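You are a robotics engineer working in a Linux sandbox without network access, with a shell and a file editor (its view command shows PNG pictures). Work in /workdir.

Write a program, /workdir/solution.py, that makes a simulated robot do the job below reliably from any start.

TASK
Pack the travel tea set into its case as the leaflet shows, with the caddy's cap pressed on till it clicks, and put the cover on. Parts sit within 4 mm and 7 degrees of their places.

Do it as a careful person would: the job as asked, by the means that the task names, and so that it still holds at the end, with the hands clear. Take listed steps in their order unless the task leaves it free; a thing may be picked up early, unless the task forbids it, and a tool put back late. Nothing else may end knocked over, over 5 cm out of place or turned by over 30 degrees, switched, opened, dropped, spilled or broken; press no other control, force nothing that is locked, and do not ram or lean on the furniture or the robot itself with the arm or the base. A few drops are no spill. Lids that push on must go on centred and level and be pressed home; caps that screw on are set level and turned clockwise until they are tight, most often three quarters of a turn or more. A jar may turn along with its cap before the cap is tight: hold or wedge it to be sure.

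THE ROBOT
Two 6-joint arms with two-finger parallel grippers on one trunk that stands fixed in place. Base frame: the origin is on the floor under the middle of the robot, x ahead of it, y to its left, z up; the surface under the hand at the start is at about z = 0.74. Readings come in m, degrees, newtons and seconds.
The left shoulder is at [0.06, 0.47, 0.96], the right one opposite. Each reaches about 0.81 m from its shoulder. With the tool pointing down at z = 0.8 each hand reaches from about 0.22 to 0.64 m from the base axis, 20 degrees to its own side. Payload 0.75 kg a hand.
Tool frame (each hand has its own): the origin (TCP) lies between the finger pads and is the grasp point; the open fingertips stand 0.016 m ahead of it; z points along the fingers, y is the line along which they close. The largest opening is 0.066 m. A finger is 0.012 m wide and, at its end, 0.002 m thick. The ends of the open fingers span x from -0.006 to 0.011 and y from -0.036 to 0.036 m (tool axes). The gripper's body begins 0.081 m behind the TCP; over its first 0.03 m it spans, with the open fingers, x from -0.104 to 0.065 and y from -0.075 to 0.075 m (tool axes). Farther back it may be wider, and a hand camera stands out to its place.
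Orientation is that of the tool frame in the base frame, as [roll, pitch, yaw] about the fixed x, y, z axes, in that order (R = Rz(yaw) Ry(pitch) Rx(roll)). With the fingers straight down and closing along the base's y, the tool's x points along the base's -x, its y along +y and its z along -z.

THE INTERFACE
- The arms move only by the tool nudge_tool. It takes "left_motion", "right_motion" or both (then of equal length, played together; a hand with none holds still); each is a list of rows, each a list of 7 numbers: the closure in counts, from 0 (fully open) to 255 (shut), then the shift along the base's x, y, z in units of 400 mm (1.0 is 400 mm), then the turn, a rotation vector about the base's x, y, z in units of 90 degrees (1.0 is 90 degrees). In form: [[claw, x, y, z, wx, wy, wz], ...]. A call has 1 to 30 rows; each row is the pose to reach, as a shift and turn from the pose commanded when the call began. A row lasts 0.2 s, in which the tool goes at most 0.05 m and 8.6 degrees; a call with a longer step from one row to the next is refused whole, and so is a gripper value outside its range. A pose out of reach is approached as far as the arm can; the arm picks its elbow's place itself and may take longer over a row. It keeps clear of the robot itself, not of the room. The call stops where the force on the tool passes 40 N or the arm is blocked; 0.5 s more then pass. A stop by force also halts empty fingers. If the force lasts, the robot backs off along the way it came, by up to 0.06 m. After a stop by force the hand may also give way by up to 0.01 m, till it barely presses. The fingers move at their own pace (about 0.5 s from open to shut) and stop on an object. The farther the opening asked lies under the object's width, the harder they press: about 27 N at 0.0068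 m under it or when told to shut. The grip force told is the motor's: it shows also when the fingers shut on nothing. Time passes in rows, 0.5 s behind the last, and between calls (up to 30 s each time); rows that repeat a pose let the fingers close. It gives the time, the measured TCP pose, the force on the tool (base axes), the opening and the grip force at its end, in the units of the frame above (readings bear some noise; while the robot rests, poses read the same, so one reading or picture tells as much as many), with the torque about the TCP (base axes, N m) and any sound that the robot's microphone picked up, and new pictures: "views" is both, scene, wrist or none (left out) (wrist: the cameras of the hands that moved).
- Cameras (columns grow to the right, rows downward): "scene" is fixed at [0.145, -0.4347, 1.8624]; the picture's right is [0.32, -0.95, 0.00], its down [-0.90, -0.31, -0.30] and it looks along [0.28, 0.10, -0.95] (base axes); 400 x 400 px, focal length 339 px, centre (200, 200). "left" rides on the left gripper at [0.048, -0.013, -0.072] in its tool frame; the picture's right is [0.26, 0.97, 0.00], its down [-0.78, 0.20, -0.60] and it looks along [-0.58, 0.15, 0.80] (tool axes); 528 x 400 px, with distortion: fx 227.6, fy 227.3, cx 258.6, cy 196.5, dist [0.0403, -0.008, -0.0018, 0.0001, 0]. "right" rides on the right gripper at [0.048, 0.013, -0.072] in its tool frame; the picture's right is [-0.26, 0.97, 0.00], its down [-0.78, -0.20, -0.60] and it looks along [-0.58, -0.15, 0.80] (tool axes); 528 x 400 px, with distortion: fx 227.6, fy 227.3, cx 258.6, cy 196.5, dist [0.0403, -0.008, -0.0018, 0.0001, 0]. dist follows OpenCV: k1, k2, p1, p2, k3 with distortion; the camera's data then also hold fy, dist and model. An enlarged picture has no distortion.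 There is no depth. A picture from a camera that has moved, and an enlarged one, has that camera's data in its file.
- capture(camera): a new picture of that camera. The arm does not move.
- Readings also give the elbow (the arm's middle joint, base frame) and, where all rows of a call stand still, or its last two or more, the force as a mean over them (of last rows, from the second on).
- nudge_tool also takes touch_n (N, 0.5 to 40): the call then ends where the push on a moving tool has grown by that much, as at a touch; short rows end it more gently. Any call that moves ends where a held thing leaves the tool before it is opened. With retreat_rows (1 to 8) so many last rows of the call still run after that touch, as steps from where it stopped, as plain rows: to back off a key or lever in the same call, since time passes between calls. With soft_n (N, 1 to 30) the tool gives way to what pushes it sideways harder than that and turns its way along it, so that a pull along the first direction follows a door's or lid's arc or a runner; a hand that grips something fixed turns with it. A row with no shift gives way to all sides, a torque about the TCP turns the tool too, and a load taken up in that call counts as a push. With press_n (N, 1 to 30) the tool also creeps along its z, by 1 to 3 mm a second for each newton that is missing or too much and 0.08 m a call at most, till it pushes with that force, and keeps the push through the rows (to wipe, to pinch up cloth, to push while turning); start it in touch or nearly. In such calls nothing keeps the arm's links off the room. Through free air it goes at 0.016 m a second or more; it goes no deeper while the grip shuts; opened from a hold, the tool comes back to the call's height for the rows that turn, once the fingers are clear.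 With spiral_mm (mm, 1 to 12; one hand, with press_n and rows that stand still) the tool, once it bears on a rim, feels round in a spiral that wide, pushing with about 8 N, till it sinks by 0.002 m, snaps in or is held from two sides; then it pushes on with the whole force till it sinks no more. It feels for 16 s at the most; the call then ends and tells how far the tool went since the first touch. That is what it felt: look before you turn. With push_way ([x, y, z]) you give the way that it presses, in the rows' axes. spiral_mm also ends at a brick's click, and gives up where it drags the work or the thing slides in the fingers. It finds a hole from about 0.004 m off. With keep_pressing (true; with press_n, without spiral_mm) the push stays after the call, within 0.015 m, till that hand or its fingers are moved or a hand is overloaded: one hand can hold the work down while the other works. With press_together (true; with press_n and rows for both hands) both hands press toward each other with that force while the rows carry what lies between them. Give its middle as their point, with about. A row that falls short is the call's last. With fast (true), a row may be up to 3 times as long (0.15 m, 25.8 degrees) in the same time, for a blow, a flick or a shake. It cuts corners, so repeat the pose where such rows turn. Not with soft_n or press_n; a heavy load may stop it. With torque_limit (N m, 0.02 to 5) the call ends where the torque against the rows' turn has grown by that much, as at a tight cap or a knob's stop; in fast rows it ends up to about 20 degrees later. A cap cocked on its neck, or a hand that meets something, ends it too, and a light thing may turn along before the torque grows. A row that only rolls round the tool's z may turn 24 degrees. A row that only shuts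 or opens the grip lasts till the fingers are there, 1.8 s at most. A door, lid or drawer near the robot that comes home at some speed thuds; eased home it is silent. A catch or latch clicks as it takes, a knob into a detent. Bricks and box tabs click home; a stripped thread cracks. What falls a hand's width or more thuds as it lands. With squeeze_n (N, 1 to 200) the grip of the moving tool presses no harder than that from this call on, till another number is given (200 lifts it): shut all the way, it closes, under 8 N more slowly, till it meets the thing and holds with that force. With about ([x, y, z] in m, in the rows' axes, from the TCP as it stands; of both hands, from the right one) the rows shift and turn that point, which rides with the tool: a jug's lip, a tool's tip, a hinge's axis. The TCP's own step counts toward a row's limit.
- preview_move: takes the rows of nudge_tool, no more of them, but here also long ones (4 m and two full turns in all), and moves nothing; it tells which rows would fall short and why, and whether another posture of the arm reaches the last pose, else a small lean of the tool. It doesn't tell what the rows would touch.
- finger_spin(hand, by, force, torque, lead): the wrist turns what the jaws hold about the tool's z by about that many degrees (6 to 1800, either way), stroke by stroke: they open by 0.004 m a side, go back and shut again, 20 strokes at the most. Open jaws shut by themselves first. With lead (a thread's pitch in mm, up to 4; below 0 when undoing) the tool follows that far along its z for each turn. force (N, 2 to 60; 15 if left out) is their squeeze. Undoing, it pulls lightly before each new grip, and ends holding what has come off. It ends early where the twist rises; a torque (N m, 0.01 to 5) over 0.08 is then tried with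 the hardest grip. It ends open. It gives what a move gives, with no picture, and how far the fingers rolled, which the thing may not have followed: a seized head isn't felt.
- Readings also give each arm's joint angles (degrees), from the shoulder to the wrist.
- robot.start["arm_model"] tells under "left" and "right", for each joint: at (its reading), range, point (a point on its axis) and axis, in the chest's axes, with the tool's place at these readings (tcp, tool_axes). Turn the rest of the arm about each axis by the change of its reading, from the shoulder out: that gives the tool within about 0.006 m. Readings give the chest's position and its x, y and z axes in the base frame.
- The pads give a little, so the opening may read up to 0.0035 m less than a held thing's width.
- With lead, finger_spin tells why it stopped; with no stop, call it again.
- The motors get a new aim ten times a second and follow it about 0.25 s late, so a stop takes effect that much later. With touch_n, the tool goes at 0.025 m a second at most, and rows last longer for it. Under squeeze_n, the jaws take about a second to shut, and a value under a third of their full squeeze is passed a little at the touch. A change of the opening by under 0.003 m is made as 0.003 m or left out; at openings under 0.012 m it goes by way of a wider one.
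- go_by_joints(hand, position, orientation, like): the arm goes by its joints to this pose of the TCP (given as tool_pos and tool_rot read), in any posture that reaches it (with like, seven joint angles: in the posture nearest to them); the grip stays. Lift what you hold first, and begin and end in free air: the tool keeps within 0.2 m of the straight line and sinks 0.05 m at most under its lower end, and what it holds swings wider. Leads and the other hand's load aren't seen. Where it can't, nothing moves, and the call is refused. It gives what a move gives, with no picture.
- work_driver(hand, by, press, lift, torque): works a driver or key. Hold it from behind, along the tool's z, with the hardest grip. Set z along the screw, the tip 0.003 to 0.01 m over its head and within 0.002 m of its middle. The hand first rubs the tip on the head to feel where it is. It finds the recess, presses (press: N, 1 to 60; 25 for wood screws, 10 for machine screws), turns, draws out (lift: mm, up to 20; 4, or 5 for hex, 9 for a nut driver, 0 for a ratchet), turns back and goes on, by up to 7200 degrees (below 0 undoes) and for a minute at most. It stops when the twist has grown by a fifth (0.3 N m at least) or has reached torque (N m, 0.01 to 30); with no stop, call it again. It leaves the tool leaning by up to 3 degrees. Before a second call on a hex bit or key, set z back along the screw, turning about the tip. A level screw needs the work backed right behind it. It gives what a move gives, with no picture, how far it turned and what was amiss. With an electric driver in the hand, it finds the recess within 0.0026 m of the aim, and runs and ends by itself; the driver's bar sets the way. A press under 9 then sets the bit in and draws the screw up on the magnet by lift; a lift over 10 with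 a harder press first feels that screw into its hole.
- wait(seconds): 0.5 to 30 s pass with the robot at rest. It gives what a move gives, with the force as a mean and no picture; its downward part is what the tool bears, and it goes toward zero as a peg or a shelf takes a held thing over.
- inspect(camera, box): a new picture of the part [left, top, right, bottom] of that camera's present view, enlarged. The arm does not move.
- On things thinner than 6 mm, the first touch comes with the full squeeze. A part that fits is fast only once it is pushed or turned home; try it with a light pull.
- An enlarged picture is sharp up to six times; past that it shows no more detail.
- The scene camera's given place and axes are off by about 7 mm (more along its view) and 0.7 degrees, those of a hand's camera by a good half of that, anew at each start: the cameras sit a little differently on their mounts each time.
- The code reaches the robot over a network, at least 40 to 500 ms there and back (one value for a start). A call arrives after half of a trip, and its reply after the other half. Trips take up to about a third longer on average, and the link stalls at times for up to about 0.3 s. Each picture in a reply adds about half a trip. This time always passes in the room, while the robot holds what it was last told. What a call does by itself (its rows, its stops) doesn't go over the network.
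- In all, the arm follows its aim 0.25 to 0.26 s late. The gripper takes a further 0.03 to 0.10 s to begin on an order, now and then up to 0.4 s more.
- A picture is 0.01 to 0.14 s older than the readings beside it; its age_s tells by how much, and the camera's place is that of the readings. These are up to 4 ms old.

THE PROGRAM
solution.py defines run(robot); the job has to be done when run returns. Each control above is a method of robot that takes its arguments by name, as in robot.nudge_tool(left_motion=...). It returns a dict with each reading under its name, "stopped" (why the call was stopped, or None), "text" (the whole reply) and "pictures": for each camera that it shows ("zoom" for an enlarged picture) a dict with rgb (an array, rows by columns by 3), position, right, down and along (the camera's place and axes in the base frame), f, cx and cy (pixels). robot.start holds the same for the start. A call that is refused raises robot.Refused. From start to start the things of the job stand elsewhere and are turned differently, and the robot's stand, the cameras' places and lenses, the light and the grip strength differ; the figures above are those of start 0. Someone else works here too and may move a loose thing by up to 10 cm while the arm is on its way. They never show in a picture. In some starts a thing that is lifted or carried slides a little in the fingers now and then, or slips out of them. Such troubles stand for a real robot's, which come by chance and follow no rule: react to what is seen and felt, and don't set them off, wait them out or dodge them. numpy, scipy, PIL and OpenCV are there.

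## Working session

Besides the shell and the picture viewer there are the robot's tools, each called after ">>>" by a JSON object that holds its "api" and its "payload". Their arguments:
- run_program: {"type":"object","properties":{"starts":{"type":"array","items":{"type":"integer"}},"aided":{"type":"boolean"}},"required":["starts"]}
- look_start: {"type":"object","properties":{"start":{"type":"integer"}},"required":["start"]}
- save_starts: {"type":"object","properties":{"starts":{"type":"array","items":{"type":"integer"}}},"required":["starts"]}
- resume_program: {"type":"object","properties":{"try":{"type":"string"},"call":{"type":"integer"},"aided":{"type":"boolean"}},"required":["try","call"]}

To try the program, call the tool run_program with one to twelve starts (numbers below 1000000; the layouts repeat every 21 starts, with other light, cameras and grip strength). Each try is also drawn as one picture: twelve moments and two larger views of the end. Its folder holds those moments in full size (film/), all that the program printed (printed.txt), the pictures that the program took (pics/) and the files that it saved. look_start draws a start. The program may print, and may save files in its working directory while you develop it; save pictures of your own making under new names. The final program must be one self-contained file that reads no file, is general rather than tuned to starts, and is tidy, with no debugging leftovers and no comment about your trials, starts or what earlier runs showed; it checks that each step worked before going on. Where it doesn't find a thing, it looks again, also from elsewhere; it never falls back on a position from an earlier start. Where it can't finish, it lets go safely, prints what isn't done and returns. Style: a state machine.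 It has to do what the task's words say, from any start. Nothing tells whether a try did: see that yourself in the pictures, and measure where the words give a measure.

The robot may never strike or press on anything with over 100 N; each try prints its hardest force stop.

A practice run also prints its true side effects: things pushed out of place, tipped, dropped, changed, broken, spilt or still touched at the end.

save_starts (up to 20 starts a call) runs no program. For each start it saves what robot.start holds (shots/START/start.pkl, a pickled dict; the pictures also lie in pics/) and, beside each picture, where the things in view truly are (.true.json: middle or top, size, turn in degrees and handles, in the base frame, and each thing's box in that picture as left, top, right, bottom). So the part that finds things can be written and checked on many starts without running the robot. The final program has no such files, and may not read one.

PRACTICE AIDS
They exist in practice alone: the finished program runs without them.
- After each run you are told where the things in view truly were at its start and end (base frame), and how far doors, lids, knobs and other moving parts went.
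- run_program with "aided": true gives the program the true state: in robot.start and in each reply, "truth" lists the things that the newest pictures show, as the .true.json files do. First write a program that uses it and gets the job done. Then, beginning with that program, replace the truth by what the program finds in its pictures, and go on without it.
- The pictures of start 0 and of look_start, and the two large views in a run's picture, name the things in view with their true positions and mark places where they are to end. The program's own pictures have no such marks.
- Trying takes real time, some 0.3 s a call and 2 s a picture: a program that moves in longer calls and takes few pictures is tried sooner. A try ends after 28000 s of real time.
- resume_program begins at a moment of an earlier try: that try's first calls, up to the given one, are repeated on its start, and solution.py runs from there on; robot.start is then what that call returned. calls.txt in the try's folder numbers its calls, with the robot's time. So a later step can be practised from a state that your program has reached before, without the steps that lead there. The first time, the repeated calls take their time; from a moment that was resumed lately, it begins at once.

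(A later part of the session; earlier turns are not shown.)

```bash
cd /workdir && cat src/a_core.py src/b_shapes.py
```

```text
"""Pack the travel tea set into its case in the leaflet's order and put the cover on.

The hand cameras fit the edges of known shapes. The same fits calibrate both arms, so that
things can be set down to about a millimetre. A state machine (see Job) takes each part from
where it lies to its place, by way of a free spot on the table where one arm cannot do both.
"""
import collections
import copy
import dataclasses
import functools
import itertools

import cv2
import numpy as np
from scipy.linalg import block_diag
from scipy.spatial import ConvexHull
from scipy.spatial.transform import Rotation

MM = 1e-3
DEG = np.pi / 180
UP = np.array([0.0, 0.0, 1.0])
HANDS = ("left", "right")
inv = np.linalg.inv
norm = np.linalg.norm


# ---------------------------------------------------------------- poses

def pose(rotation=None, position=(0.0, 0.0, 0.0)):
    """A 4 x 4 pose, or a stack of them."""
    rotation = np.eye(3) if rotation is None else np.asarray(rotation)
    position = np.asarray(position, float)
    T = np.zeros(np.broadcast_shapes(rotation.shape[:-2], position.shape[:-1]) + (4, 4))
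    T[..., :3, :3], T[..., :3, 3], T[..., 3, 3] = rotation, position, 1.0
    return T


def turn(axis, angle):
    """Rotation about the x, y or z axis (0, 1, 2) by an angle or an array of angles."""
    c, s = np.cos(angle), np.sin(angle)
    i, j = (axis + 1) % 3, (axis + 2) % 3
    R = np.zeros(np.shape(angle) + (3, 3))
    R[..., axis, axis], R[..., i, i], R[..., j, j], R[..., j, i], R[..., i, j] = 1.0, c, c, s, -s
    return R


def exp6(x):
    return pose(Rotation.from_rotvec(x[..., 3:]).as_matrix(), x[..., :3])


def log6(T):
    return np.r_[T[:3, 3], Rotation.from_matrix(T[:3, :3]).as_rotvec()]


def apply(T, points):
    return points @ np.swapaxes(T[..., :3, :3], -1, -2) + (T[..., None, :3, 3] if T.ndim > 2 else T[:3, 3])


def shifted(T, by):
    T = T.copy()
    T[..., :3, 3] += by
    return T


def unit(v):
    return v / (norm(v, axis=-1, keepdims=True) + 1e-12)


def capped(v, length):
    return unit(v) * min(norm(v), length)


def heading(T):
    return np.arctan2(T[1, 0], T[0, 0])


def lean(T):
    """Angle between a pose's z axis and the vertical."""
    return np.arccos(np.clip(T[..., 2, 2], -1.0, 1.0))


def levelled(T):
    """The pose after the smallest turn that sets its z axis upright."""
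    axis = np.cross(T[:3, 2], UP)
    axis = unit(axis) if norm(axis) > 1e-9 else T[:3, 0]
    return pose(Rotation.from_rotvec(axis * lean(T)).as_matrix() @ T[:3, :3], T[:3, 3])


def pointing(azimuth, tilt=0.0, roll=0.0):
    """Tool rotation with the fingers leaning from straight down toward an azimuth."""
    return turn(2, azimuth) @ turn(1, np.pi - tilt) @ turn(2, roll)


def between(A, B, count):
    """Poses on the straight way from A to B, A left out."""
    share = np.arange(1, count + 1)[:, None] / count
    rotvec = Rotation.from_matrix(B[:3, :3] @ A[:3, :3].T).as_rotvec()
    return pose(Rotation.from_rotvec(share * rotvec).as_matrix() @ A[:3, :3],
                A[:3, 3] + share * (B[:3, 3] - A[:3, 3]))


def spread(shift, tilt, spin=None, rise=None):
    """Standard deviations of a pose in its own axes, from millimetres and degrees."""
    return np.array([shift * MM, shift * MM, (shift if rise is None else rise) * MM,
                     tilt * DEG, tilt * DEG, (tilt if spin is None else spin) * DEG])


def twists(axes, points, T):
    """How a pose moves, in its own axes, when turned about each of some axes."""
    return np.c_[np.cross(axes, T[:3, 3] - points) @ T[:3, :3], axes @ T[:3, :3]].T


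def frame_twists(frame, T):
    """How a pose moves, in its own axes, when shifted along and turned about a frame's axes."""
    slides = np.r_[T[:3, :3].T @ frame[:3, :3], np.zeros((3, 3))]
    return np.c_[slides, twists(frame[:3, :3].T, frame[:3, 3], T)]


# ---------------------------------------------------------------- arm kinematics

UPPER_ARM, FOREARM, HAND_LENGTH, ELBOW_SET = 0.30594, 0.3, 0.1997, np.arctan2(0.06, 0.3)
REACH = 0.6
JOINT_LOW = np.array([-110, -70, 27.3, -110, 14, -168]) * DEG
JOINT_SLACK = np.array([5, 5, 6.5, 10, 6, 6]) * DEG
JOINT_HIGH = np.array([110, 71.2, 160, 110, 120, 168]) * DEG


def chain(base, q):
    """Tool pose, joint axes and points on them for waist, shoulder, elbow and three wrist angles."""
    q = np.moveaxis(np.asarray(q), -1, 0)
    shoulder, waist = base[:3, 3], base[:3, :3] @ turn(2, q[0])
    elbow = shoulder + UPPER_ARM * (waist @ turn(1, q[1] + ELBOW_SET))[..., 2]
    forearm = waist @ turn(1, q[1] + q[2])
    wrist = elbow + FOREARM * forearm[..., 2]
    rolled = forearm @ turn(2, q[3])
    R = rolled @ turn(1, q[4]) @ turn(2, q[5])
    axes = [waist[..., 2], waist[..., 1], waist[..., 1], forearm[..., 2], rolled[..., 1], R[..., 2]]
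    points = [shoulder + 0 * elbow, shoulder + 0 * elbow, elbow, wrist, wrist, wrist]
    return pose(R, wrist + HAND_LENGTH * R[..., 2]), np.stack(axes, -2), np.stack(points, -2)


def joints(base, T):
    """Elbow-up joint angles for tool poses; a pose out of reach gives a straight elbow."""
    T = inv(base) @ T
    R = T[..., :3, :3]
    d = T[..., :3, 3] - HAND_LENGTH * R[..., 2]
    far = norm(d, axis=-1)
    waist = np.arctan2(d[..., 1], d[..., 0])
    bend = np.arccos(np.clip((far ** 2 - UPPER_ARM ** 2 - FOREARM ** 2) / (2 * UPPER_ARM * FOREARM), -1, 1))
    upper = (np.arctan2(norm(d[..., :2], axis=-1), d[..., 2])
             - np.arctan2(FOREARM * np.sin(bend), UPPER_ARM + FOREARM * np.cos(bend)))
    M = np.swapaxes(turn(2, waist) @ turn(1, upper + bend), -1, -2) @ R
    return np.stack([waist, upper - ELBOW_SET, bend + ELBOW_SET, np.arctan2(M[..., 1, 2], M[..., 0, 2]),
                     np.arccos(np.clip(M[..., 2, 2], -1, 1)), np.arctan2(M[..., 2, 1], -M[..., 2, 0])], -1)


# ---------------------------------------------------------------- shapes (given in millimetres)

class Convex:
    """A convex solid: the hull of 3-D corners, or an (r, z) profile turned about the z axis."""

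    def __init__(self, corners):
        corners = np.array(corners, float) * MM
        self.round = corners.shape[1] == 2
        if self.round:
            a = np.arange(64) * np.pi / 32
            r, z = corners[:, :1], corners[:, 1:]
            self.points = np.stack([r * np.cos(a), r * np.sin(a), z + 0 * a], -1).reshape(-1, 3)
            corners = np.r_[corners, corners * [-1, 1]]
        else:
            self.points = corners
        planes = np.unique(ConvexHull(corners).equations.round(7), axis=0)
        self.planes = planes[planes[:, 0] >= 0] if self.round else planes

    def gap(self, P):
        """Distance of points from the surface, negative inside."""
        if self.round:
            P = np.stack([np.hypot(P[..., 0], P[..., 1]), P[..., 2]], -1)
        return (P @ self.planes[:, :-1].T + self.planes[:, -1]).max(-1)

    def outline(self, eye, count):
        """Points and tangents of the silhouette as seen from an eye."""
        rays = self.points - eye
        along = unit(rays.mean(0))
        across = unit(np.cross(along, [0.31, 0.57, 0.76]))
        flat = rays @ np.stack([across, np.cross(along, across)], 1) / np.maximum(rays @ along, MM)[:, None]
        ring = cv2.convexHull((flat * 1000).astype(np.float32), returnPoints=False)[:, 0]
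        ring = np.r_[ring, ring[0]]
        length = np.r_[0, np.cumsum(norm(np.diff(flat[ring], axis=0), axis=1))]
        at = (np.arange(count) + 0.5) / count * length[-1]
        i = np.searchsorted(length, at) - 1
        a, b = self.points[ring[i]], self.points[ring[i + 1]]
        return a + ((at - length[i]) / (length[i + 1] - length[i]))[:, None] * (b - a), unit(b - a)


def box(x, y, z):
    return Convex(list(itertools.product(x, y, z)))


def circle(r, z, count=40, centre=(0, 0), ridge=0.0):
    """Edge samples: point, tangent, and the half width of a bright band
    (0 for a plain edge, below 0 for one that is brighter on its right)."""
    a = (np.arange(count) + 0.5) * 2 * np.pi / count
    c, s, o = np.cos(a), np.sin(a), np.zeros(count)
    return np.stack([(centre[0] + r * c) * MM, (centre[1] + r * s) * MM, o + z * MM, -s, c, o, o + ridge * MM], 1)


def lip(edges, eye):
    """Edges with each bright band, taken as a round lip, given by its silhouettes from an eye."""
    bands = np.concatenate([edges[edges[:, 6] > 0] * [1, 1, 1, way, way, way, 1] for way in (-1, 1)])
    across = unit(np.cross(bands[:, 3:6], bands[:, :3] - eye))
    shown = across[:, 2] > np.where((across * bands[:, :3])[:, :2].sum(1) > 0, -0.2, 0.15)
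    bands = np.c_[bands[:, :3] + bands[:, 6:] * across, bands[:, 3:6], -bands[:, 6]]
    return np.r_[edges[edges[:, 6] <= 0], bands[shown]]


def signed(edges, way):
    """The edges of an outline that is brighter outside (way 1) or inside (way -1), seen from above."""
    return edges * [1, 1, 1, way, way, way, 0] - [0, 0, 0, 0, 0, 0, MM]


def line(a, b, step=6.0):
    a, b = np.array(a, float), np.array(b, float)
    count = max(2, int(norm(b - a) / step))
    share = (np.arange(count)[:, None] + 0.5) / count
    return np.c_[(a + share * (b - a)) * MM, np.tile(np.r_[unit(b - a), 0.0], (count, 1))]


def rectangle(x, y, z, step=6.0, centre=(0, 0), corner=0.0):
    """The sides of a rectangle, but for some length at each corner."""
    ends = np.array([(centre[0] + i * x, centre[1] + j * y, z) for i, j in ((-1, -1), (1, -1), (1, 1), (-1, 1))])
    return np.concatenate([line(a + corner * unit(b - a), b - corner * unit(b - a), step)
                           for a, b in zip(np.roll(ends, 1, 0), ends)])


def band(r, z, out, up, *paints, count=16, centre=(0, 0)):
    """A colour patch: points on a circle, their normals, and the paints that they may show."""
    rows = circle(r, z, count, centre)
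    return rows[:, :3], unit(np.c_[out * rows[:, 4], -out * rows[:, 3], np.full(count, up)]), paints


def spots(points, *paints, normal=UP):
    """A colour patch of single points."""
    points = np.array(list(points), float) * MM
    return points, np.tile(normal, (len(points), 1)), paints


def frame(x, y, z, *paints, step=40.0, out=0.0):
    """A colour patch along a rectangle."""
    rows = rectangle(x, y, z, step)
    return rows[:, :3], unit(np.c_[out * rows[:, 4], -out * rows[:, 3], np.ones(len(rows))]), paints


class Shape:
    """Convex pieces, the edges drawn on them, the silhouettes that are edges too (piece, samples,
    lowest and highest z), and the colour patches. Seen from close by, or fallen over, a thing may
    show finer edges. A hollow thing hides its own edges only behind its walls."""

    def __init__(self, pieces, edges=(), outlines=(), patches=(), fine=None, walls=None):
        self.pieces, self.patches, self.round, self.contents = pieces, patches, pieces[0].round, []
        self.walls = Shape(walls) if walls else self
        self.points = np.concatenate([piece.points for piece in pieces])
        self.outlines = [(pieces[i], *rest) for i, *rest in outlines]
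        self.edges = np.concatenate(edges) if edges else np.zeros((0, 7))
        self.fine = np.concatenate(fine) if fine else self.edges
        low, high = self.points.min(0), self.points.max(0)
        self.middle, self.height = (low + high) / 2, high[2]
        self.corners = np.array([self.middle] + list(itertools.product(*zip(low, high))))
        self.size = norm(self.points - self.middle, axis=1).max()
        self.radius = norm(self.points[:, :2], axis=1).max()

    def gap(self, P):
        return np.min([piece.gap(P) for piece in self.pieces], axis=0)


# A colour is log green, log red less that, and log blue less that, all against the fingers' grey.
TINTS = np.float32([[0, 1, 0], [1, -1, -1], [0, 0, 1]])
PAINTS = {name: np.float32(values) for name, values in {
    "table": (1.0, -0.12, -0.07, 0.22, 0.025, 0.025), "wood": (1.35, 0.165, -0.32, 0.17, 0.035, 0.065),
    "foam": (1.1, 0.03, -0.01, 0.15, 0.02, 0.02), "paper": (1.58, 0.0, 0.0, 0.14, 0.025, 0.025),
    "wicker": (1.05, 0.2, -0.33, 0.22, 0.045, 0.07), "cloth": (0.7, 0.25, -0.1, 0.36, 0.27, 0.2),
    "handle": (0.6, 0.2, -0.1, 0.29, 0.06, 0.055), "rim": (1.46, 0.02, -0.085, 0.15, 0.035, 0.035),
    "green": (1.04, -0.06, -0.24, 0.12, 0.04, 0.04), "green inside": (0.92, -0.15, -0.15, 0.16, 0.025, 0.025),
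    "blue": (0.42, -0.06, 0.21, 0.17, 0.08, 0.08), "blue inside": (0.9, -0.05, 0.025, 0.15, 0.015, 0.02),
    "white": (1.08, 0.04, -0.09, 0.14, 0.055, 0.05), "white inside": (0.95, 0.0, -0.018, 0.16, 0.015, 0.02),
    "black": (0.0, 0.19, -0.3, 0.22, 0.04, 0.06), "black inside": (-0.35, 0.2, -0.18, 0.25, 0.075, 0.09),
    "clay": (0.2, 0.56, -0.29, 0.12, 0.04, 0.04), "clay inside": (-0.4, 0.51, -0.17, 0.22, 0.1, 0.075),
    "cream": (1.19, 0.085, -0.21, 0.12, 0.025, 0.03), "cream inside": (0.68, 0.05, -0.175, 0.24, 0.022, 0.045),
    "foil": (1.25, 0.1, -0.4, 0.29, 0.055, 0.13), "label": (0.1, 0.85, -0.28, 0.2, 0.13, 0.075),
    "tin": (1.45, 0.0, -0.025, 0.24, 0.03, 0.032), "tin side": (0.58, 0.16, -0.3, 0.15, 0.1, 0.1),
    "steel": (1.5, -0.025, 0.025, 0.32, 0.03, 0.035), "steel inside": (0.92, -0.03, 0.055, 0.25, 0.016, 0.02),
    "mesh": (0.72, 0.08, -0.2, 0.16, 0.1, 0.09), "lid": (0.87, 0.335, -0.09, 0.12, 0.04, 0.04),
    "scoop": (0.56, 0.28, -0.33, 0.18, 0.05, 0.11),
}.items()}
PAINTS.update({name + " lit": (values + np.float32([0.25, 0, 0, 0.15, 0.01, 0.01])) for name, values in PAINTS.items()})
GROUND = ("table", "wood", "foam")


def vessel(profile, rim, thick, inside, outside):
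    """An open pot with a round lip, which is centred level with its profile's last point."""
    top, wide = profile[-1][1], max(r for r, _ in profile)
    return Shape([Convex(profile)], [circle(rim + 0.2, top + 0.4, 56, ridge=1.6)], [(0, 64, 3.0, top - 3.0)],
                 [band(0.6 * rim, top, 0, 1, inside, count=8), band(rim, top + 0.4, 0, 1, "rim"),
                  band(wide - 1, np.tile([0.35, 0.55, 0.75], 10) * top, 1, -0.2, outside, count=30),
                  band(wide + 8, 0, 1, 0.3, *GROUND)], fine=[circle(rim, top, 56, ridge=thick)])


def cup(inside, outside):
    return vessel([(14, 0), (18.45, 4.5), (20.75, 9), (22, 15), (23.6, 33)], 21.85, 1.05, inside, outside)


def trough(section, *sides):
    return Convex([(x, side * y, z) for x in (-53, 53) for side in sides for y, z in section])


PARTS = {
    "scoop": Shape(
        [trough([(0, 0), (4, 0.6), (8, 2.7), (10.4, 7), (10.9, 11), (10.9, 14.3)], -1, 1)],
        [line((-52, y, 14.3), (52, y, 14.3), 4) for y in (-10.9, -8.05, 8.05, 10.9)]
        + [line((x, side * a[0], a[1]), (x, side * b[0], b[1]), 1.2) for x in (-53, 53) for side in (-1, 1)
           for a, b in (((0, 2.7), (3.3, 3.1)), ((3.3, 3.1), (6.5, 5.5)), ((6.5, 5.5), (8.05, 11)), ((8.05, 14.3), (10.9, 14.3)))],
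        [(0, 90, -1, 13.8)],
        [spots(itertools.product(range(-30, 31, 12), (-5, 5), [8]), "scoop"),
         spots(itertools.product((-47, 47), (-5, 0, 5), [6]), "scoop"), frame(62, 21, 4, *GROUND, step=14, out=0.5)],
        walls=[trough(part, side) for side in (-1, 1) for part in (
            [(0, 0), (4, 0.6), (8, 2.7), (6.5, 5.5), (0, 2.7)], [(8, 2.7), (10.9, 9), (10.9, 14.3), (8.05, 14.3), (6.5, 5.5)])]),
    "green cup": cup("green inside", "green"),
    "blue cup": cup("blue inside", "blue"),
    "white cup": cup("white inside", "white"),
    "black cup": cup("black inside", "black"),
    "pot": vessel([(21, 0), (27.7, 6), (29.55, 11), (30, 17), (29.75, 30), (28.45, 44.9)], 26.95, 1.05, "clay inside", "clay"),
    "pitcher": vessel([(19, 0), (24.6, 6), (26.45, 11), (27.05, 17), (26.35, 35), (24.95, 59.1)], 23.8, 1.2, "cream inside", "cream"),
    "caddy": Shape(
        [Convex([(21.55, 0), (22.55, 1), (22.55, 50), (21.55, 51)]), Convex([(20.1, 51), (20.1, 61.5), (18.8, 62.4)])],
        [circle(18.8, 62.4), circle(22.55, 43.5), circle(22.55, 7.5)], [(0, 56, -1, 49), (1, 40, 54, 62)],
        [band(12, 63, 0, 1, "foil"), band(22.5, 36, 1, 0, "label"), band(22.5, 14, 1, 0, "label"),
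         band(31, 0, 1, 0.3, *GROUND)]),
    "cap": Shape(
        [Convex([(22.7, -0.3), (22.7, 14.35), (21.25, 16)])], [circle(21.25, 16, 56)], [(0, 56, -1, 13.8)],
        [band(18, 16, 0, 1, "tin"), band(8, 16, 0, 1, "tin", count=6), band(23, 7, 1, 0, "tin side"),
         band(31, 0, 1, 0.6, *GROUND)], fine=[circle(21.25, 16, 56), circle(22.7, 14.35, 56)]),
    "infuser": Shape(
        [Convex([(26.9, 25.3), (26.9, 36.6)]), Convex([(21, 0), (23.1, 2), (23.1, 25.3)])],
        [circle(26.9, 36.6, 56), circle(23.5, 36.6, 56)], [(0, 56, 24, 35.5), (1, 48, -1, 24)],
        [band(14, 37, 0, 1, "steel inside", count=8), band(25, 37, 0, 1, "steel"), band(23, 14, 1, -0.4, "mesh"),
         band(34, 0, 1, 0.3, *GROUND)]),
    "lid": Shape(
        [Convex([(27.3, 7), (27.1, 9.2), (18, 12), (7, 14)]), Convex([(7.9, 13), (6.9, 25), (6.7, 26.8)]),
         Convex([(21, 0), (21, 7)])],
        [circle(27.1, 9.2, 60)], [(0, 72, 0, 30)],
        [band(23, 10, 0, 1, "lid"), band(12, 13, 0, 1, "lid", count=8), band(36, 2, 1, 0.8, *GROUND)],
        fine=[circle(27.1, 9.2, 60), circle(6.7, 26.8, 20)]),
}

FOAM, FLOOR = 25.0, 10.0
POCKETS = {"green cup": (-102, -23.8, 23.3), "blue cup": (-34, -23.8, 23.3), "white cup": (34, -23.8, 23.3),
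           "black cup": (102, -23.8, 23.3), "pot": (-88, 47, 31.45), "pitcher": (5, 47, 28.5), "caddy": (92, 47, 23.95)}
SLOT = (0, -71.5)
CASE = Shape(
    [box((-138.5, 138.5), (-93.5, 93.5), (0, FOAM)), box((-146, 146), (-101, 101), (0, FLOOR))],
    [circle(r, FOAM, 32, (x, y)) for x, y, r in POCKETS.values()]
    + [rectangle(54.55, 12.85, FOAM, centre=SLOT), signed(rectangle(134.9, 89.8, FOAM + 1.1), 1)], [],
    [spots(itertools.product(range(-120, 121, 60), (-70, 8), [FOAM]), "foam"), frame(124, 82, FOAM, "foam"),
     spots([(x + i, y + j, FLOOR + 1) for x, y, _ in list(POCKETS.values())[4:] for i, j in ((-7, 0), (7, 0), (0, 7), (0, -7))], "wood"),
     frame(166, 121, 0, "table", "wood", out=0.5)])
COVER = Shape(
    [box((-144.1, 144.1), (-99.2, 99.2), (0, 86.8)), box((-54.2, 54.2), (-7.7, 7.7), (107, 118)),
     box((-46, 46), (-5, 5), (86.8, 107))],
    [rectangle(144.1, 99.2, 86.8, 8)], [(0, 150, -1, 86), (1, 60, 100, 130)],
    [frame(130, 85, 87, "wood", step=70), spots([(x, 0, 116) for x in range(-36, 37, 12)], "handle"),
     frame(165, 120, 0, "table", out=3.0), frame(80, 50, 87, "wood")])
BOARD = Shape(
    [box((-140, 140), (-160, 160), (0, 8))], [signed(rectangle(140, 160, 8), -1)], [],
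    [frame(128, 148, 8, "wood"), frame(154, 174, 0, "table", out=0.3)])
BASKET = Shape(
    [Convex([(i * x, j * y, z) for i in (-1, 1) for j in (-1, 1) for x, y, z in ((200, 135, 0), (205, 140, 77))]),
     Convex([(i * x, j * y, z) for i in (-1, 1) for j in (-1, 1) for x, y, z in ((195, 130, 77), (170, 60, 138))])],
    [signed(rectangle(205, 140, 75, 8, corner=20), -1)], [],
    [frame(199, 134, 72, "wicker"), frame(175, 110, 40, "wicker", "cloth"), frame(222, 157, 0, "table", out=2.0)],
    walls=[box((-150, 150), (-60, 60), (0, 100))])
LEAFLET = Shape(
    [Convex([(x, y, z) for y in (-210, 210) for x, z in ((-96.5, 0), (96.5, 0), (0, 265))])], [], [],
    [spots([(-96.5 + 0.364 * z, y, z) for y in range(-195, 196, 30) for z in (8, 50)], "paper", normal=(-0.94, 0, 0.34)),
     spots([(-96.5 + 0.364 * z, y, z) for y in (-200, 200) for z in range(20, 200, 30)], "paper", normal=(-0.94, 0, 0.34)),
     spots([(-108, y, 0) for y in range(-200, 201, 25)] + [(x, y, 0) for x in (-90, -70) for y in (-230, 230)], "table")])

# Where each thing belongs: on what, at which place in that, and how far it has to go in.
SEATS = {"scoop": ("case", (*SLOT, 20.5), 5.5),
         **{name: ("case", (x, y, FLOOR), 16) for name, (x, y, _) in POCKETS.items()},
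         "cap": ("caddy", (0, 0, 52.5), 10), "infuser": ("pot", (0, 0, 19.5), 26.5), "lid": ("infuser", (0, 0, 30), 7),
         "cover": ("case", (0, 0, FLOOR), 17)}
NESTED = ("infuser", "lid")

PAD_X, TIP = 2.4, 17.0
FLANGE = ((11.5, -29.5), (16, -37), (17, -47), (17, -70))


def fingers(width):
    """Both fingers of a gripper that is open by a width (m), in the tool frame."""
    def corner(x, y, z):
        return PAD_X + x, side * (width / MM / 2 + y), z

    pieces, edges = [], []
    for side in (-1, 1):
        pieces.append(Convex([corner(s * x, y, z) for s in (-1, 1) for x, y, z in (
            (5.1, 0, TIP), (5.1, 2.5, TIP), (13.5, 17.5, -21), (27, 6, -47), (19, 25, -47), (22, 8, -75), (20, 27, -75))]))
        pieces.append(Convex([corner(s * x, y, z) for s in (-1, 1) for y in (18, 37.5) for x, z in FLANGE]))
        edges += [line(corner(4, 0, TIP), corner(-4, 0, TIP), 1.0), line(corner(5.1, 2.5, TIP), corner(13.45, 17.5, -21), 2.5),
                  line(corner(-5.1, 0, TIP), corner(-24.85, 5.5, -41), 3.5)]
    return Shape(pieces, edges)


class Body:
    """A thing in the room."""

    def __init__(self, name, shape, T):
        self.name, self.shape, self.T = name, shape, T

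    @property
    def middle(self):
        return apply(self.T, self.shape.middle)

    def gap(self, P):
        return self.shape.gap(apply(inv(self.T), P))


def filled(places):
    """The case with parts at places in it: their edges count as its own, their colours stand for its pockets'."""
    shape = copy.copy(CASE)
    shape.contents = [Body(name, PARTS[name], T) for name, T in places.items() if name in PARTS]
    tops = [(apply(body.T, points), normals, paints) for body in shape.contents[:5] for points, normals, paints in body.shape.patches[:1]]
    shape.patches = CASE.patches[:2] + tops + CASE.patches[3:]
    return shape
```

```bash
cd /workdir && python build.py && tail -5 solution.py && cat src/c_view.py src/d_map.py
```

```text
1896 lines
            self.park(arm)


def run(robot):
    Job(robot).run()
# ---------------------------------------------------------------- pictures and edge fitting

GAMMA, CLOSE_BY = 2.2, 0.15


def camera_pose(picture):
    u, _, v = np.linalg.svd(np.stack([picture["right"], picture["down"], picture["along"]], 1))
    return pose(u @ v, picture["position"])


def read(image, uv):
    if uv.ndim == 2:
        return read(image, uv[None])[0]
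    uv = uv.astype(np.float32)
    return cv2.remap(image, uv[..., 0], uv[..., 1], cv2.INTER_LINEAR)


class Shot:
    """A hand camera's picture, with the joint readings and the opening that go with it."""

    def __init__(self, arm, picture):
        self.arm, self.fingers, self.play, self.cached = arm, fingers(arm.width), np.zeros(6), (None, None)
        self.q = joints(arm.given_base, camera_pose(picture) @ inv(arm.given_mount))
        self.focal = np.float32([picture["f"], picture["fy"]])
        self.centre = np.float32([picture["cx"], picture["cy"]]) - 0.5
        self.distortion = np.float32(picture["dist"])
        self.light = cv2.GaussianBlur(picture["rgb"].astype(np.float32) ** GAMMA, (0, 0), 0.7)
        self.colour, self.paints = np.log(self.light ** (1 / GAMMA) + 12) @ TINTS, {}
        self.open = np.zeros(self.light.shape[:2], np.uint8)
        self.open[2:-2, 2:-2] = 255

    @property
    def tool(self):
        q = self.q + self.arm.offset + self.play
        key = q.tobytes() + self.arm.base.tobytes()
        if key != self.cached[0]:
            self.cached = key, chain(self.arm.base, q)[0]
        return self.cached[1]

    @property
    def camera(self):
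        return self.tool @ self.arm.mount

    def mask(self, shape, T):
        """Leave out the pixels that a shape hides, and return them."""
        mask = np.zeros_like(self.open)
        for piece in shape.pieces:
            hull = cv2.convexHull(self.pixels(apply(inv(self.camera) @ T, piece.points)).astype(np.float32))
            cv2.fillConvexPoly(mask, np.round(hull).astype(np.int32), 255)
        self.open[cv2.dilate(mask, np.ones((7, 7))) > 0] = 0
        return mask

    def mask_fingers(self):
        """Leave out the fingers, and take their grey as the colour reference."""
        inside = self.colour[cv2.erode(self.mask(self.fingers, self.tool), np.ones((9, 9))) > 0]
        self.colour -= np.median(inside[inside[:, 0] <= np.percentile(inside[:, 0], 75)], axis=0)

    def painted(self, paints):
        """A picture of how well each pixel fits any of some paints (0 to 255)."""
        for name in set(paints) - set(self.paints):
            off = np.square((self.colour - PAINTS[name][:3]) / PAINTS[name][3:]) @ np.float32([1, 1, 1]) / 7
            self.paints[name] = (255 / (1 + off * off * off)).astype(np.uint8)
        return functools.reduce(np.maximum, (self.paints[name] for name in paints))

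    def pixels(self, P):
        """Pixel places of points given in the camera's frame."""
        depth = np.maximum(P[..., 2], MM)
        x, y = np.clip(P[..., 0] / depth, -9, 9), np.clip(P[..., 1] / depth, -9, 9)
        k1, k2, p1, p2, k3 = self.distortion
        r = np.minimum(x * x + y * y, 3.0)
        gain = 1 + r * (k1 + r * (k2 + r * k3)) + 2 * p1 * y + 2 * p2 * x
        return np.stack([x * gain + p2 * r, y * gain + p1 * r], -1) * self.focal + self.centre

    def shows(self, points):
        """Which points of the room lie in the open part of the picture."""
        uv = self.pixels(apply(inv(self.camera), points)).round().astype(int)
        return self.open[np.clip(uv[..., 1], 0, len(self.open) - 1), np.clip(uv[..., 0], 0, len(self.open[0]) - 1)] > 0

    def samples(self, shape, T, others):
        """A shape's visible drawn edges, and its silhouettes where they keep clear of those."""
        camera, fallen = self.camera, lean(T) > 35 * DEG
        seen, eye = inv(camera) @ T, apply(inv(T), camera[:3, 3])
        parts = [lip(shape.fine, eye) if fallen or norm(eye - shape.middle) < CLOSE_BY else shape.edges]
        for piece, count, low, high in shape.outlines:
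            P, tangents = piece.outline(eye, count)
            parts.append(np.c_[P, tangents, np.zeros(count)][fallen | (P[:, 2] > low * MM) & (P[:, 2] < high * MM)])
        rows = np.concatenate(parts)
        some = np.flatnonzero(self.shows(apply(T, rows[:, :3])))
        some = some[~hidden(camera[:3, 3], apply(T, rows[some, :3]), [Body("", shape.walls, T)], -0.6 * MM)]
        P, drawn = apply(seen, rows[some, :3]), some < len(parts[0])
        uv = self.pixels(P)
        apart = norm(uv[:, None] - uv[drawn], axis=2).min(1, initial=np.inf)
        rows = rows[some[drawn | (apart > 3 + 0.4 / np.maximum(P[:, 2], 0.05))]]
        return rows[~hidden(camera[:3, 3], apply(T, rows[:, :3]), others, 1.5 * MM)]

    def edges(self, shape, T, others):
        """A shape's visible edge samples: pixel, normal, band half width, and slope by pose."""
        inside = [Body(body.name, body.shape, T @ body.T) for body in shape.contents]
        rows = self.samples(shape, T, [*others, *inside])
        for body, placed in zip(shape.contents, inside):
            own = self.samples(body.shape, placed.T, [*others, Body("", shape, T), *(set(inside) - {placed})])
            rows = np.r_[rows, np.c_[apply(body.T, own[:, :3]), own[:, 3:6] @ body.T[:3, :3].T, own[:, 6]]]
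        T = inv(self.camera) @ T
        P = apply(T, rows[:, :3])
        uv = self.pixels(P)
        tangent = unit(self.pixels(P + 1e-4 * rows[:, 3:6] @ T[:3, :3].T) - uv)
        normal = np.stack([tangent[:, 1], -tangent[:, 0]], 1)
        slope = np.stack([((self.pixels(P + 1e-5 * T[:3, k]) - uv) * normal).sum(1) / 1e-5 for k in range(3)], 1)
        return uv, normal, rows[:, 6] * norm(slope, axis=1), np.c_[slope, np.cross(rows[:, :3], slope)]

    def response(self, uv, normal, band, offsets):
        """How much like an edge, or like a bright band, the picture is along each normal."""
        tangent = normal[:, None, ::-1] * [-1, 1]
        at = uv[:, None] + offsets[:, None] * normal[:, None]

        def colours(by):
            there = at + by[:, None, None] * normal[:, None]
            return sum(read(self.light, there + k * tangent) for k in (-1, 0, 1)) / 3

        reach = np.where(band > 0, band * 1.3 + 1.2, 1.0)
        before, after = colours(-reach), colours(reach)
        level = GAMMA * ((before + after).mean(1, keepdims=True) / 2 + 16 ** GAMMA)
        strength = norm((after - before) / level, axis=2)
        strength[(band[:, None] < 0) & ((after - before).sum(2) > 0)] *= 0.2
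        if (band > 0).any():
            middle = (colours(-0.4 * band) + colours(0.4 * band)) / 2
            rise, fall = (np.maximum((middle - side) / level @ np.float32([0.3, 0.45, 0.75]), 0) for side in (before, after))
            strength = np.where(band[:, None] > 0, np.minimum(rise, fall) + 0.3 * np.sqrt(rise * fall), strength)
        sides = reach[:, None, None] * normal[:, None]
        return strength * (read(self.open, at - sides) > 250) * (read(self.open, at + sides) > 250)


def hidden(eye, P, bodies, margin):
    """Which points lie behind any of the bodies, grown by a margin, as seen from an eye."""
    result = np.zeros(len(P), bool)
    far = norm(P - eye, axis=1)
    rays = (P - eye) / far[:, None]
    for body in bodies:
        middle = body.middle - eye
        nearest = rays @ middle
        half = np.sqrt(np.maximum((body.shape.size + 3 * MM) ** 2 - (middle @ middle - nearest ** 2), 0))
        end = np.minimum(nearest + half, far - (MM if margin < 0 else 5 * MM))
        some = np.flatnonzero((half > 0) & (end > nearest - half) & ~result)
        if len(some):
            at = end[some, None] - np.linspace(0, 1, 16) ** 1.7 * (end - nearest + half)[some, None]
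            result[some] = body.gap(eye + rays[some, None] * at[..., None]).min(1) < margin
    return result


class Fit:
    """A shape's pose from the edges in some shots, searched within sigma of a start pose.

    sigma is in the shape's own axes, or in those of a pivot. information is the weight of the
    result and support the share of edges that agree with it.
    """

    DRAWS = np.random.default_rng(0).normal(size=(600, 6)) * np.linspace(0, 1.3, 600)[:, None] ** 0.5

    def __init__(self, shots, shape, start, sigma, others=(), pivot=None):
        self.T, self.information, self.support, self.count = start, np.zeros((6, 6)), 0.0, 0
        self.root = frame_twists(start if pivot is None else pivot, start) * sigma
        for search in (2.2, 0.7, 0.0, 0.0):
            seen = [(shot, shot.edges(shape, self.T, others)) for shot in shots]
            seen = [(shot, edges) for shot, edges in seen if len(edges[0]) > 7]
            self.count = sum(len(edges[0]) for _, edges in seen)
            if self.count < 12:
                self.support = 0.0
                return
            J = np.concatenate([edges[3] for _, edges in seen])
            width = np.clip(search * np.percentile(norm(J @ self.root, axis=1), 80), 3.0, 30.0)
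            offsets = np.arange(-np.ceil(width) - 1, np.ceil(width) + 1.1, 0.5)
            strength = np.concatenate([shot.response(*edges[:3], offsets) for shot, edges in seen]).astype(np.float32)
            starts = self._search(strength, offsets, J, self.root * search / 2.2) if width > 3.0 else []
            results = self._refine(strength, offsets, J, log6(inv(start) @ self.T), [np.zeros(6), *starts])
            _, x, self.information, self.support = max(results, key=lambda result: result[0])
            self.T = self.T @ exp6(x)

    @property
    def merit(self):
        """The support, marked down where it rests on few samples."""
        return self.support * self.count / (self.count + 12)

    def _search(self, strength, offsets, J, root):
        """A few small pose changes that lay many samples on edges, by random search."""
        slopes, every, centres = 2 * (J @ root).T, np.arange(len(J)), np.zeros((1, 6))
        for scale in (1.0, 0.45, 0.2):
            merit = cv2.GaussianBlur(strength / (strength + 0.15), (0, 1), sigmaX=max(1.0, 0.33 * offsets[-1] * scale))
            trials = np.resize(centres, self.DRAWS.shape) + scale * self.DRAWS
            moves = trials @ slopes
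            index = np.clip(np.round(moves - 2 * offsets[0]).astype(int), 0, len(offsets) - 1)
            score, chosen = merit[every, index].mean(1) - 0.001 * (trials ** 2).sum(1), []
            for _ in range(5):
                chosen.append(score.argmax())
                score[np.abs(moves - moves[chosen[-1]]).mean(1) < 0.3 * offsets[-1] * scale ** 0.5] = -np.inf
            centres = trials[chosen]
        return centres @ root.T

    def _refine(self, strength, offsets, J, strayed, starts):
        """Robust least squares on the nearest strong edge of each sample. For each start it gives
        the result's merit, the pose change, its information and its support."""
        a, b, c = strength[:, :-2], strength[:, 1:-1], strength[:, 2:]
        peak = np.where((b >= a) & (b > c) & (b > 0.04) & (a > 0) & (c > 0), b / (b + 0.15), 0.0)
        place = offsets[1:-1] + 0.25 * np.clip((a - c) / np.minimum(a - 2 * b + c, -1e-6), -1, 1)
        stiffness, every = inv(self.root @ self.root.T), np.arange(len(J))
        blur = np.hypot(0.9, 0.3 * MM * norm(J[:, :3], axis=1))[:, None]
        place, J = place / blur, J / blur
        for x in starts:
            for tolerance in np.geomspace(max(1.5, offsets[-1] / 8), 1.2, 5):
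                miss = place - (J @ x)[:, None]
                best = (peak ** 2 * np.exp(-0.5 * (miss / (1.5 * tolerance)) ** 2)).argmax(1)
                miss, found = miss[every, best], peak[every, best]
                weight = min(1.0, 60 / len(J)) / 0.5 ** 2 * found / (1 + (miss / tolerance) ** 2) ** 2
                information = J.T @ (J * weight[:, None])
                x = x + np.linalg.solve(information + stiffness, J.T @ (weight * miss) - stiffness @ (strayed + x))
            support = float(np.mean(np.minimum(found / 0.4, 1) * np.exp(-0.5 * miss ** 2)))
            yield support - 0.002 * (strayed + x) @ stiffness @ (strayed + x), x, information, support


def agreement(shots, patch, poses, others, unseen):
    """For each pose, the share of a patch's visible points that show its paint, or unseen if none shows."""
    points, normals, paints, poses = np.float32(patch[0]), np.float32(patch[1]), patch[2], np.float32(poses)
    P, N = apply(poses, points), normals @ np.swapaxes(poses[:, :3, :3], 1, 2)
    middles, size = P.mean(1), norm(points - points.mean(0), axis=1).max()
    agreed, seen = np.zeros((2, len(poses)))
    for shot in shots:
        camera = shot.camera.astype(np.float32)
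        C = (middles - camera[:3, 3]) @ camera[:3, :3]
        some = np.flatnonzero((np.abs(C[:, :2]) < C[:, 2:] * [1.2, 0.9] + 1.5 * size).all(1))
        if len(some):
            rays = P[some] - camera[:3, 3]
            far = np.einsum("ijk,ijk->ij", rays, rays)
            facing = -np.einsum("ijk,ijk->ij", rays, N[some]) / np.sqrt(far)
            uv = shot.pixels((rays.reshape(-1, 3) @ camera[:3, :3]).reshape(rays.shape))
            weight = (read(shot.open, uv) > 250) * np.clip(3 * facing - 0.3, 0, 1) / (0.3 + far / 0.09)
            if others and weight.any():
                weight[weight > 0] *= ~hidden(camera[:3, 3], P[some][weight > 0], others, 1.5 * MM)
            agreed[some] += (weight * read(shot.painted(paints), uv)).mean(1) / 255
            seen[some] += weight.mean(1)
    return (agreed + 0.08 * unseen) / (seen + 0.08)


def likeness(shots, patches, poses, others=()):
    """For each pose, how well the colours in the shots agree with some patches (0 to 1).
    Of many poses, only the better ones are tried on the later patches."""
    score, left = np.ones(len(poses)), np.arange(len(poses))
    for later, patch in enumerate(patches):
        left = left[np.argsort(-score[left])[:max(300, len(left) // 5)]] if later else left
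        for chunk in np.array_split(left, len(left) // 8000 + 1):
            score[chunk] *= agreement(shots, patch, poses[chunk], others, 0.45 if later else 0.25) + 0.05
    result = np.zeros(len(poses))
    result[left] = score[left] ** (1 / len(patches)) - 0.05
    return result


# ---------------------------------------------------------------- the map and the arms' calibration

JOINT_DOUBT = np.array([1.5, 0.7, 0.7, 3.5, 2.0, 2.0]) * DEG
MOUNT_DOUBT = spread(3.5, 0.45, rise=6.0)
BASE_DOUBT = np.array([5 * MM, 3 * MM, 2.5 * MM, 0.25 * DEG, 0.25 * DEG, 0.25 * DEG])
PLAY_DOUBT = np.array([0.05, 0.07, 0.08, 0.15, 0.15, 0.15]) * DEG
MODEL_DOUBT = spread(0.25, 0.15)


def sighting(shot, body, fit):
    """What a fit tells: a body's pose (or, for None, the hand's own) in the camera's frame, and its weight."""
    information = inv(inv(fit.information + 1e-3 * np.eye(6)) + np.diag(MODEL_DOUBT ** 2))
    return shot, body, inv(shot.camera) @ fit.T, information


class Map:
    """A filter over the arms' joint offsets, camera mounts and bases, and the bodies' poses.
    Each of these is a key (owner, attribute) with six numbers of doubt."""

    def __init__(self, arms):
        self.mean, self.doubt = {}, np.zeros((0, 0))
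        for arm in arms:
            for part, sigma in (("offset", JOINT_DOUBT), ("mount", MOUNT_DOUBT), ("base", BASE_DOUBT)):
                self.assume(arm, sigma, part)

    def assume(self, owner, sigma, part="T"):
        """Forget what was known of a key, and take its present value to be right within sigma."""
        self.mean[owner, part] = getattr(owner, part)
        self.doubt = np.pad(self.doubt, (0, 6 * len(self.mean) - len(self.doubt)))
        slot = 6 * list(self.mean).index((owner, part)) + np.arange(6)
        self.doubt[slot], self.doubt[:, slot] = 0.0, 0.0
        self.doubt[slot, slot] = sigma ** 2

    def loosen(self, body, sigma):
        """Allow for a body having moved by about sigma."""
        slot = 6 * list(self.mean).index((body, "T")) + np.arange(6)
        self.doubt[slot, slot] += sigma ** 2

    def solve(self, sightings, keep=False):
        """Robust least squares over some sightings. Only with keep do they count from now on."""
        shots = list(dict.fromkeys(entry[0] for entry in sightings))
        mean = {**self.mean, **{(shot, "play"): np.zeros(6) for shot in shots}}
        slot = {key: 6 * i + np.arange(6) for i, key in enumerate(mean)}
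        prior = block_diag(inv(self.doubt), *[np.diag(PLAY_DOUBT ** -2.0)] * len(shots))
        for _ in range(3):
            strayed = [log6(inv(value) @ getattr(*key)) if value.ndim == 2 else getattr(*key) - value
                       for key, value in mean.items()]
            H, g = prior.copy(), prior @ np.concatenate(strayed)
            chains = {shot: chain(shot.arm.base, shot.q + shot.arm.offset + shot.play) for shot in shots}
            for shot, body, seen, information in sightings:
                arm, (tool, axes, points) = shot.arm, chains[shot]
                camera, T = tool @ arm.mount, tool if body is None else body.T
                J = {(arm, "mount"): -frame_twists(camera, T)}
                if body is not None:
                    J[arm, "offset"] = J[shot, "play"] = -twists(axes, points, T)
                    J[arm, "base"], J[body, "T"] = -frame_twists(arm.base, T), np.eye(6)
                index, J = np.concatenate([slot[key] for key in J]), np.hstack(list(J.values()))
                error = log6(inv(camera @ seen) @ T)
                weight = information / np.sqrt(1 + error @ information @ error / 12)
                H[np.ix_(index, index)] += J.T @ weight @ J
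                g[index] += J.T @ weight @ error
            for key, step in zip(mean, -np.linalg.solve(H, g).reshape(-1, 6)):
                value = getattr(*key)
                setattr(*key, value @ exp6(step) if value.ndim == 2 else value + step)
        if keep:
            self.mean = {key: getattr(*key) for key in self.mean}
            self.doubt = inv(H)[:len(self.doubt), :len(self.doubt)]
```

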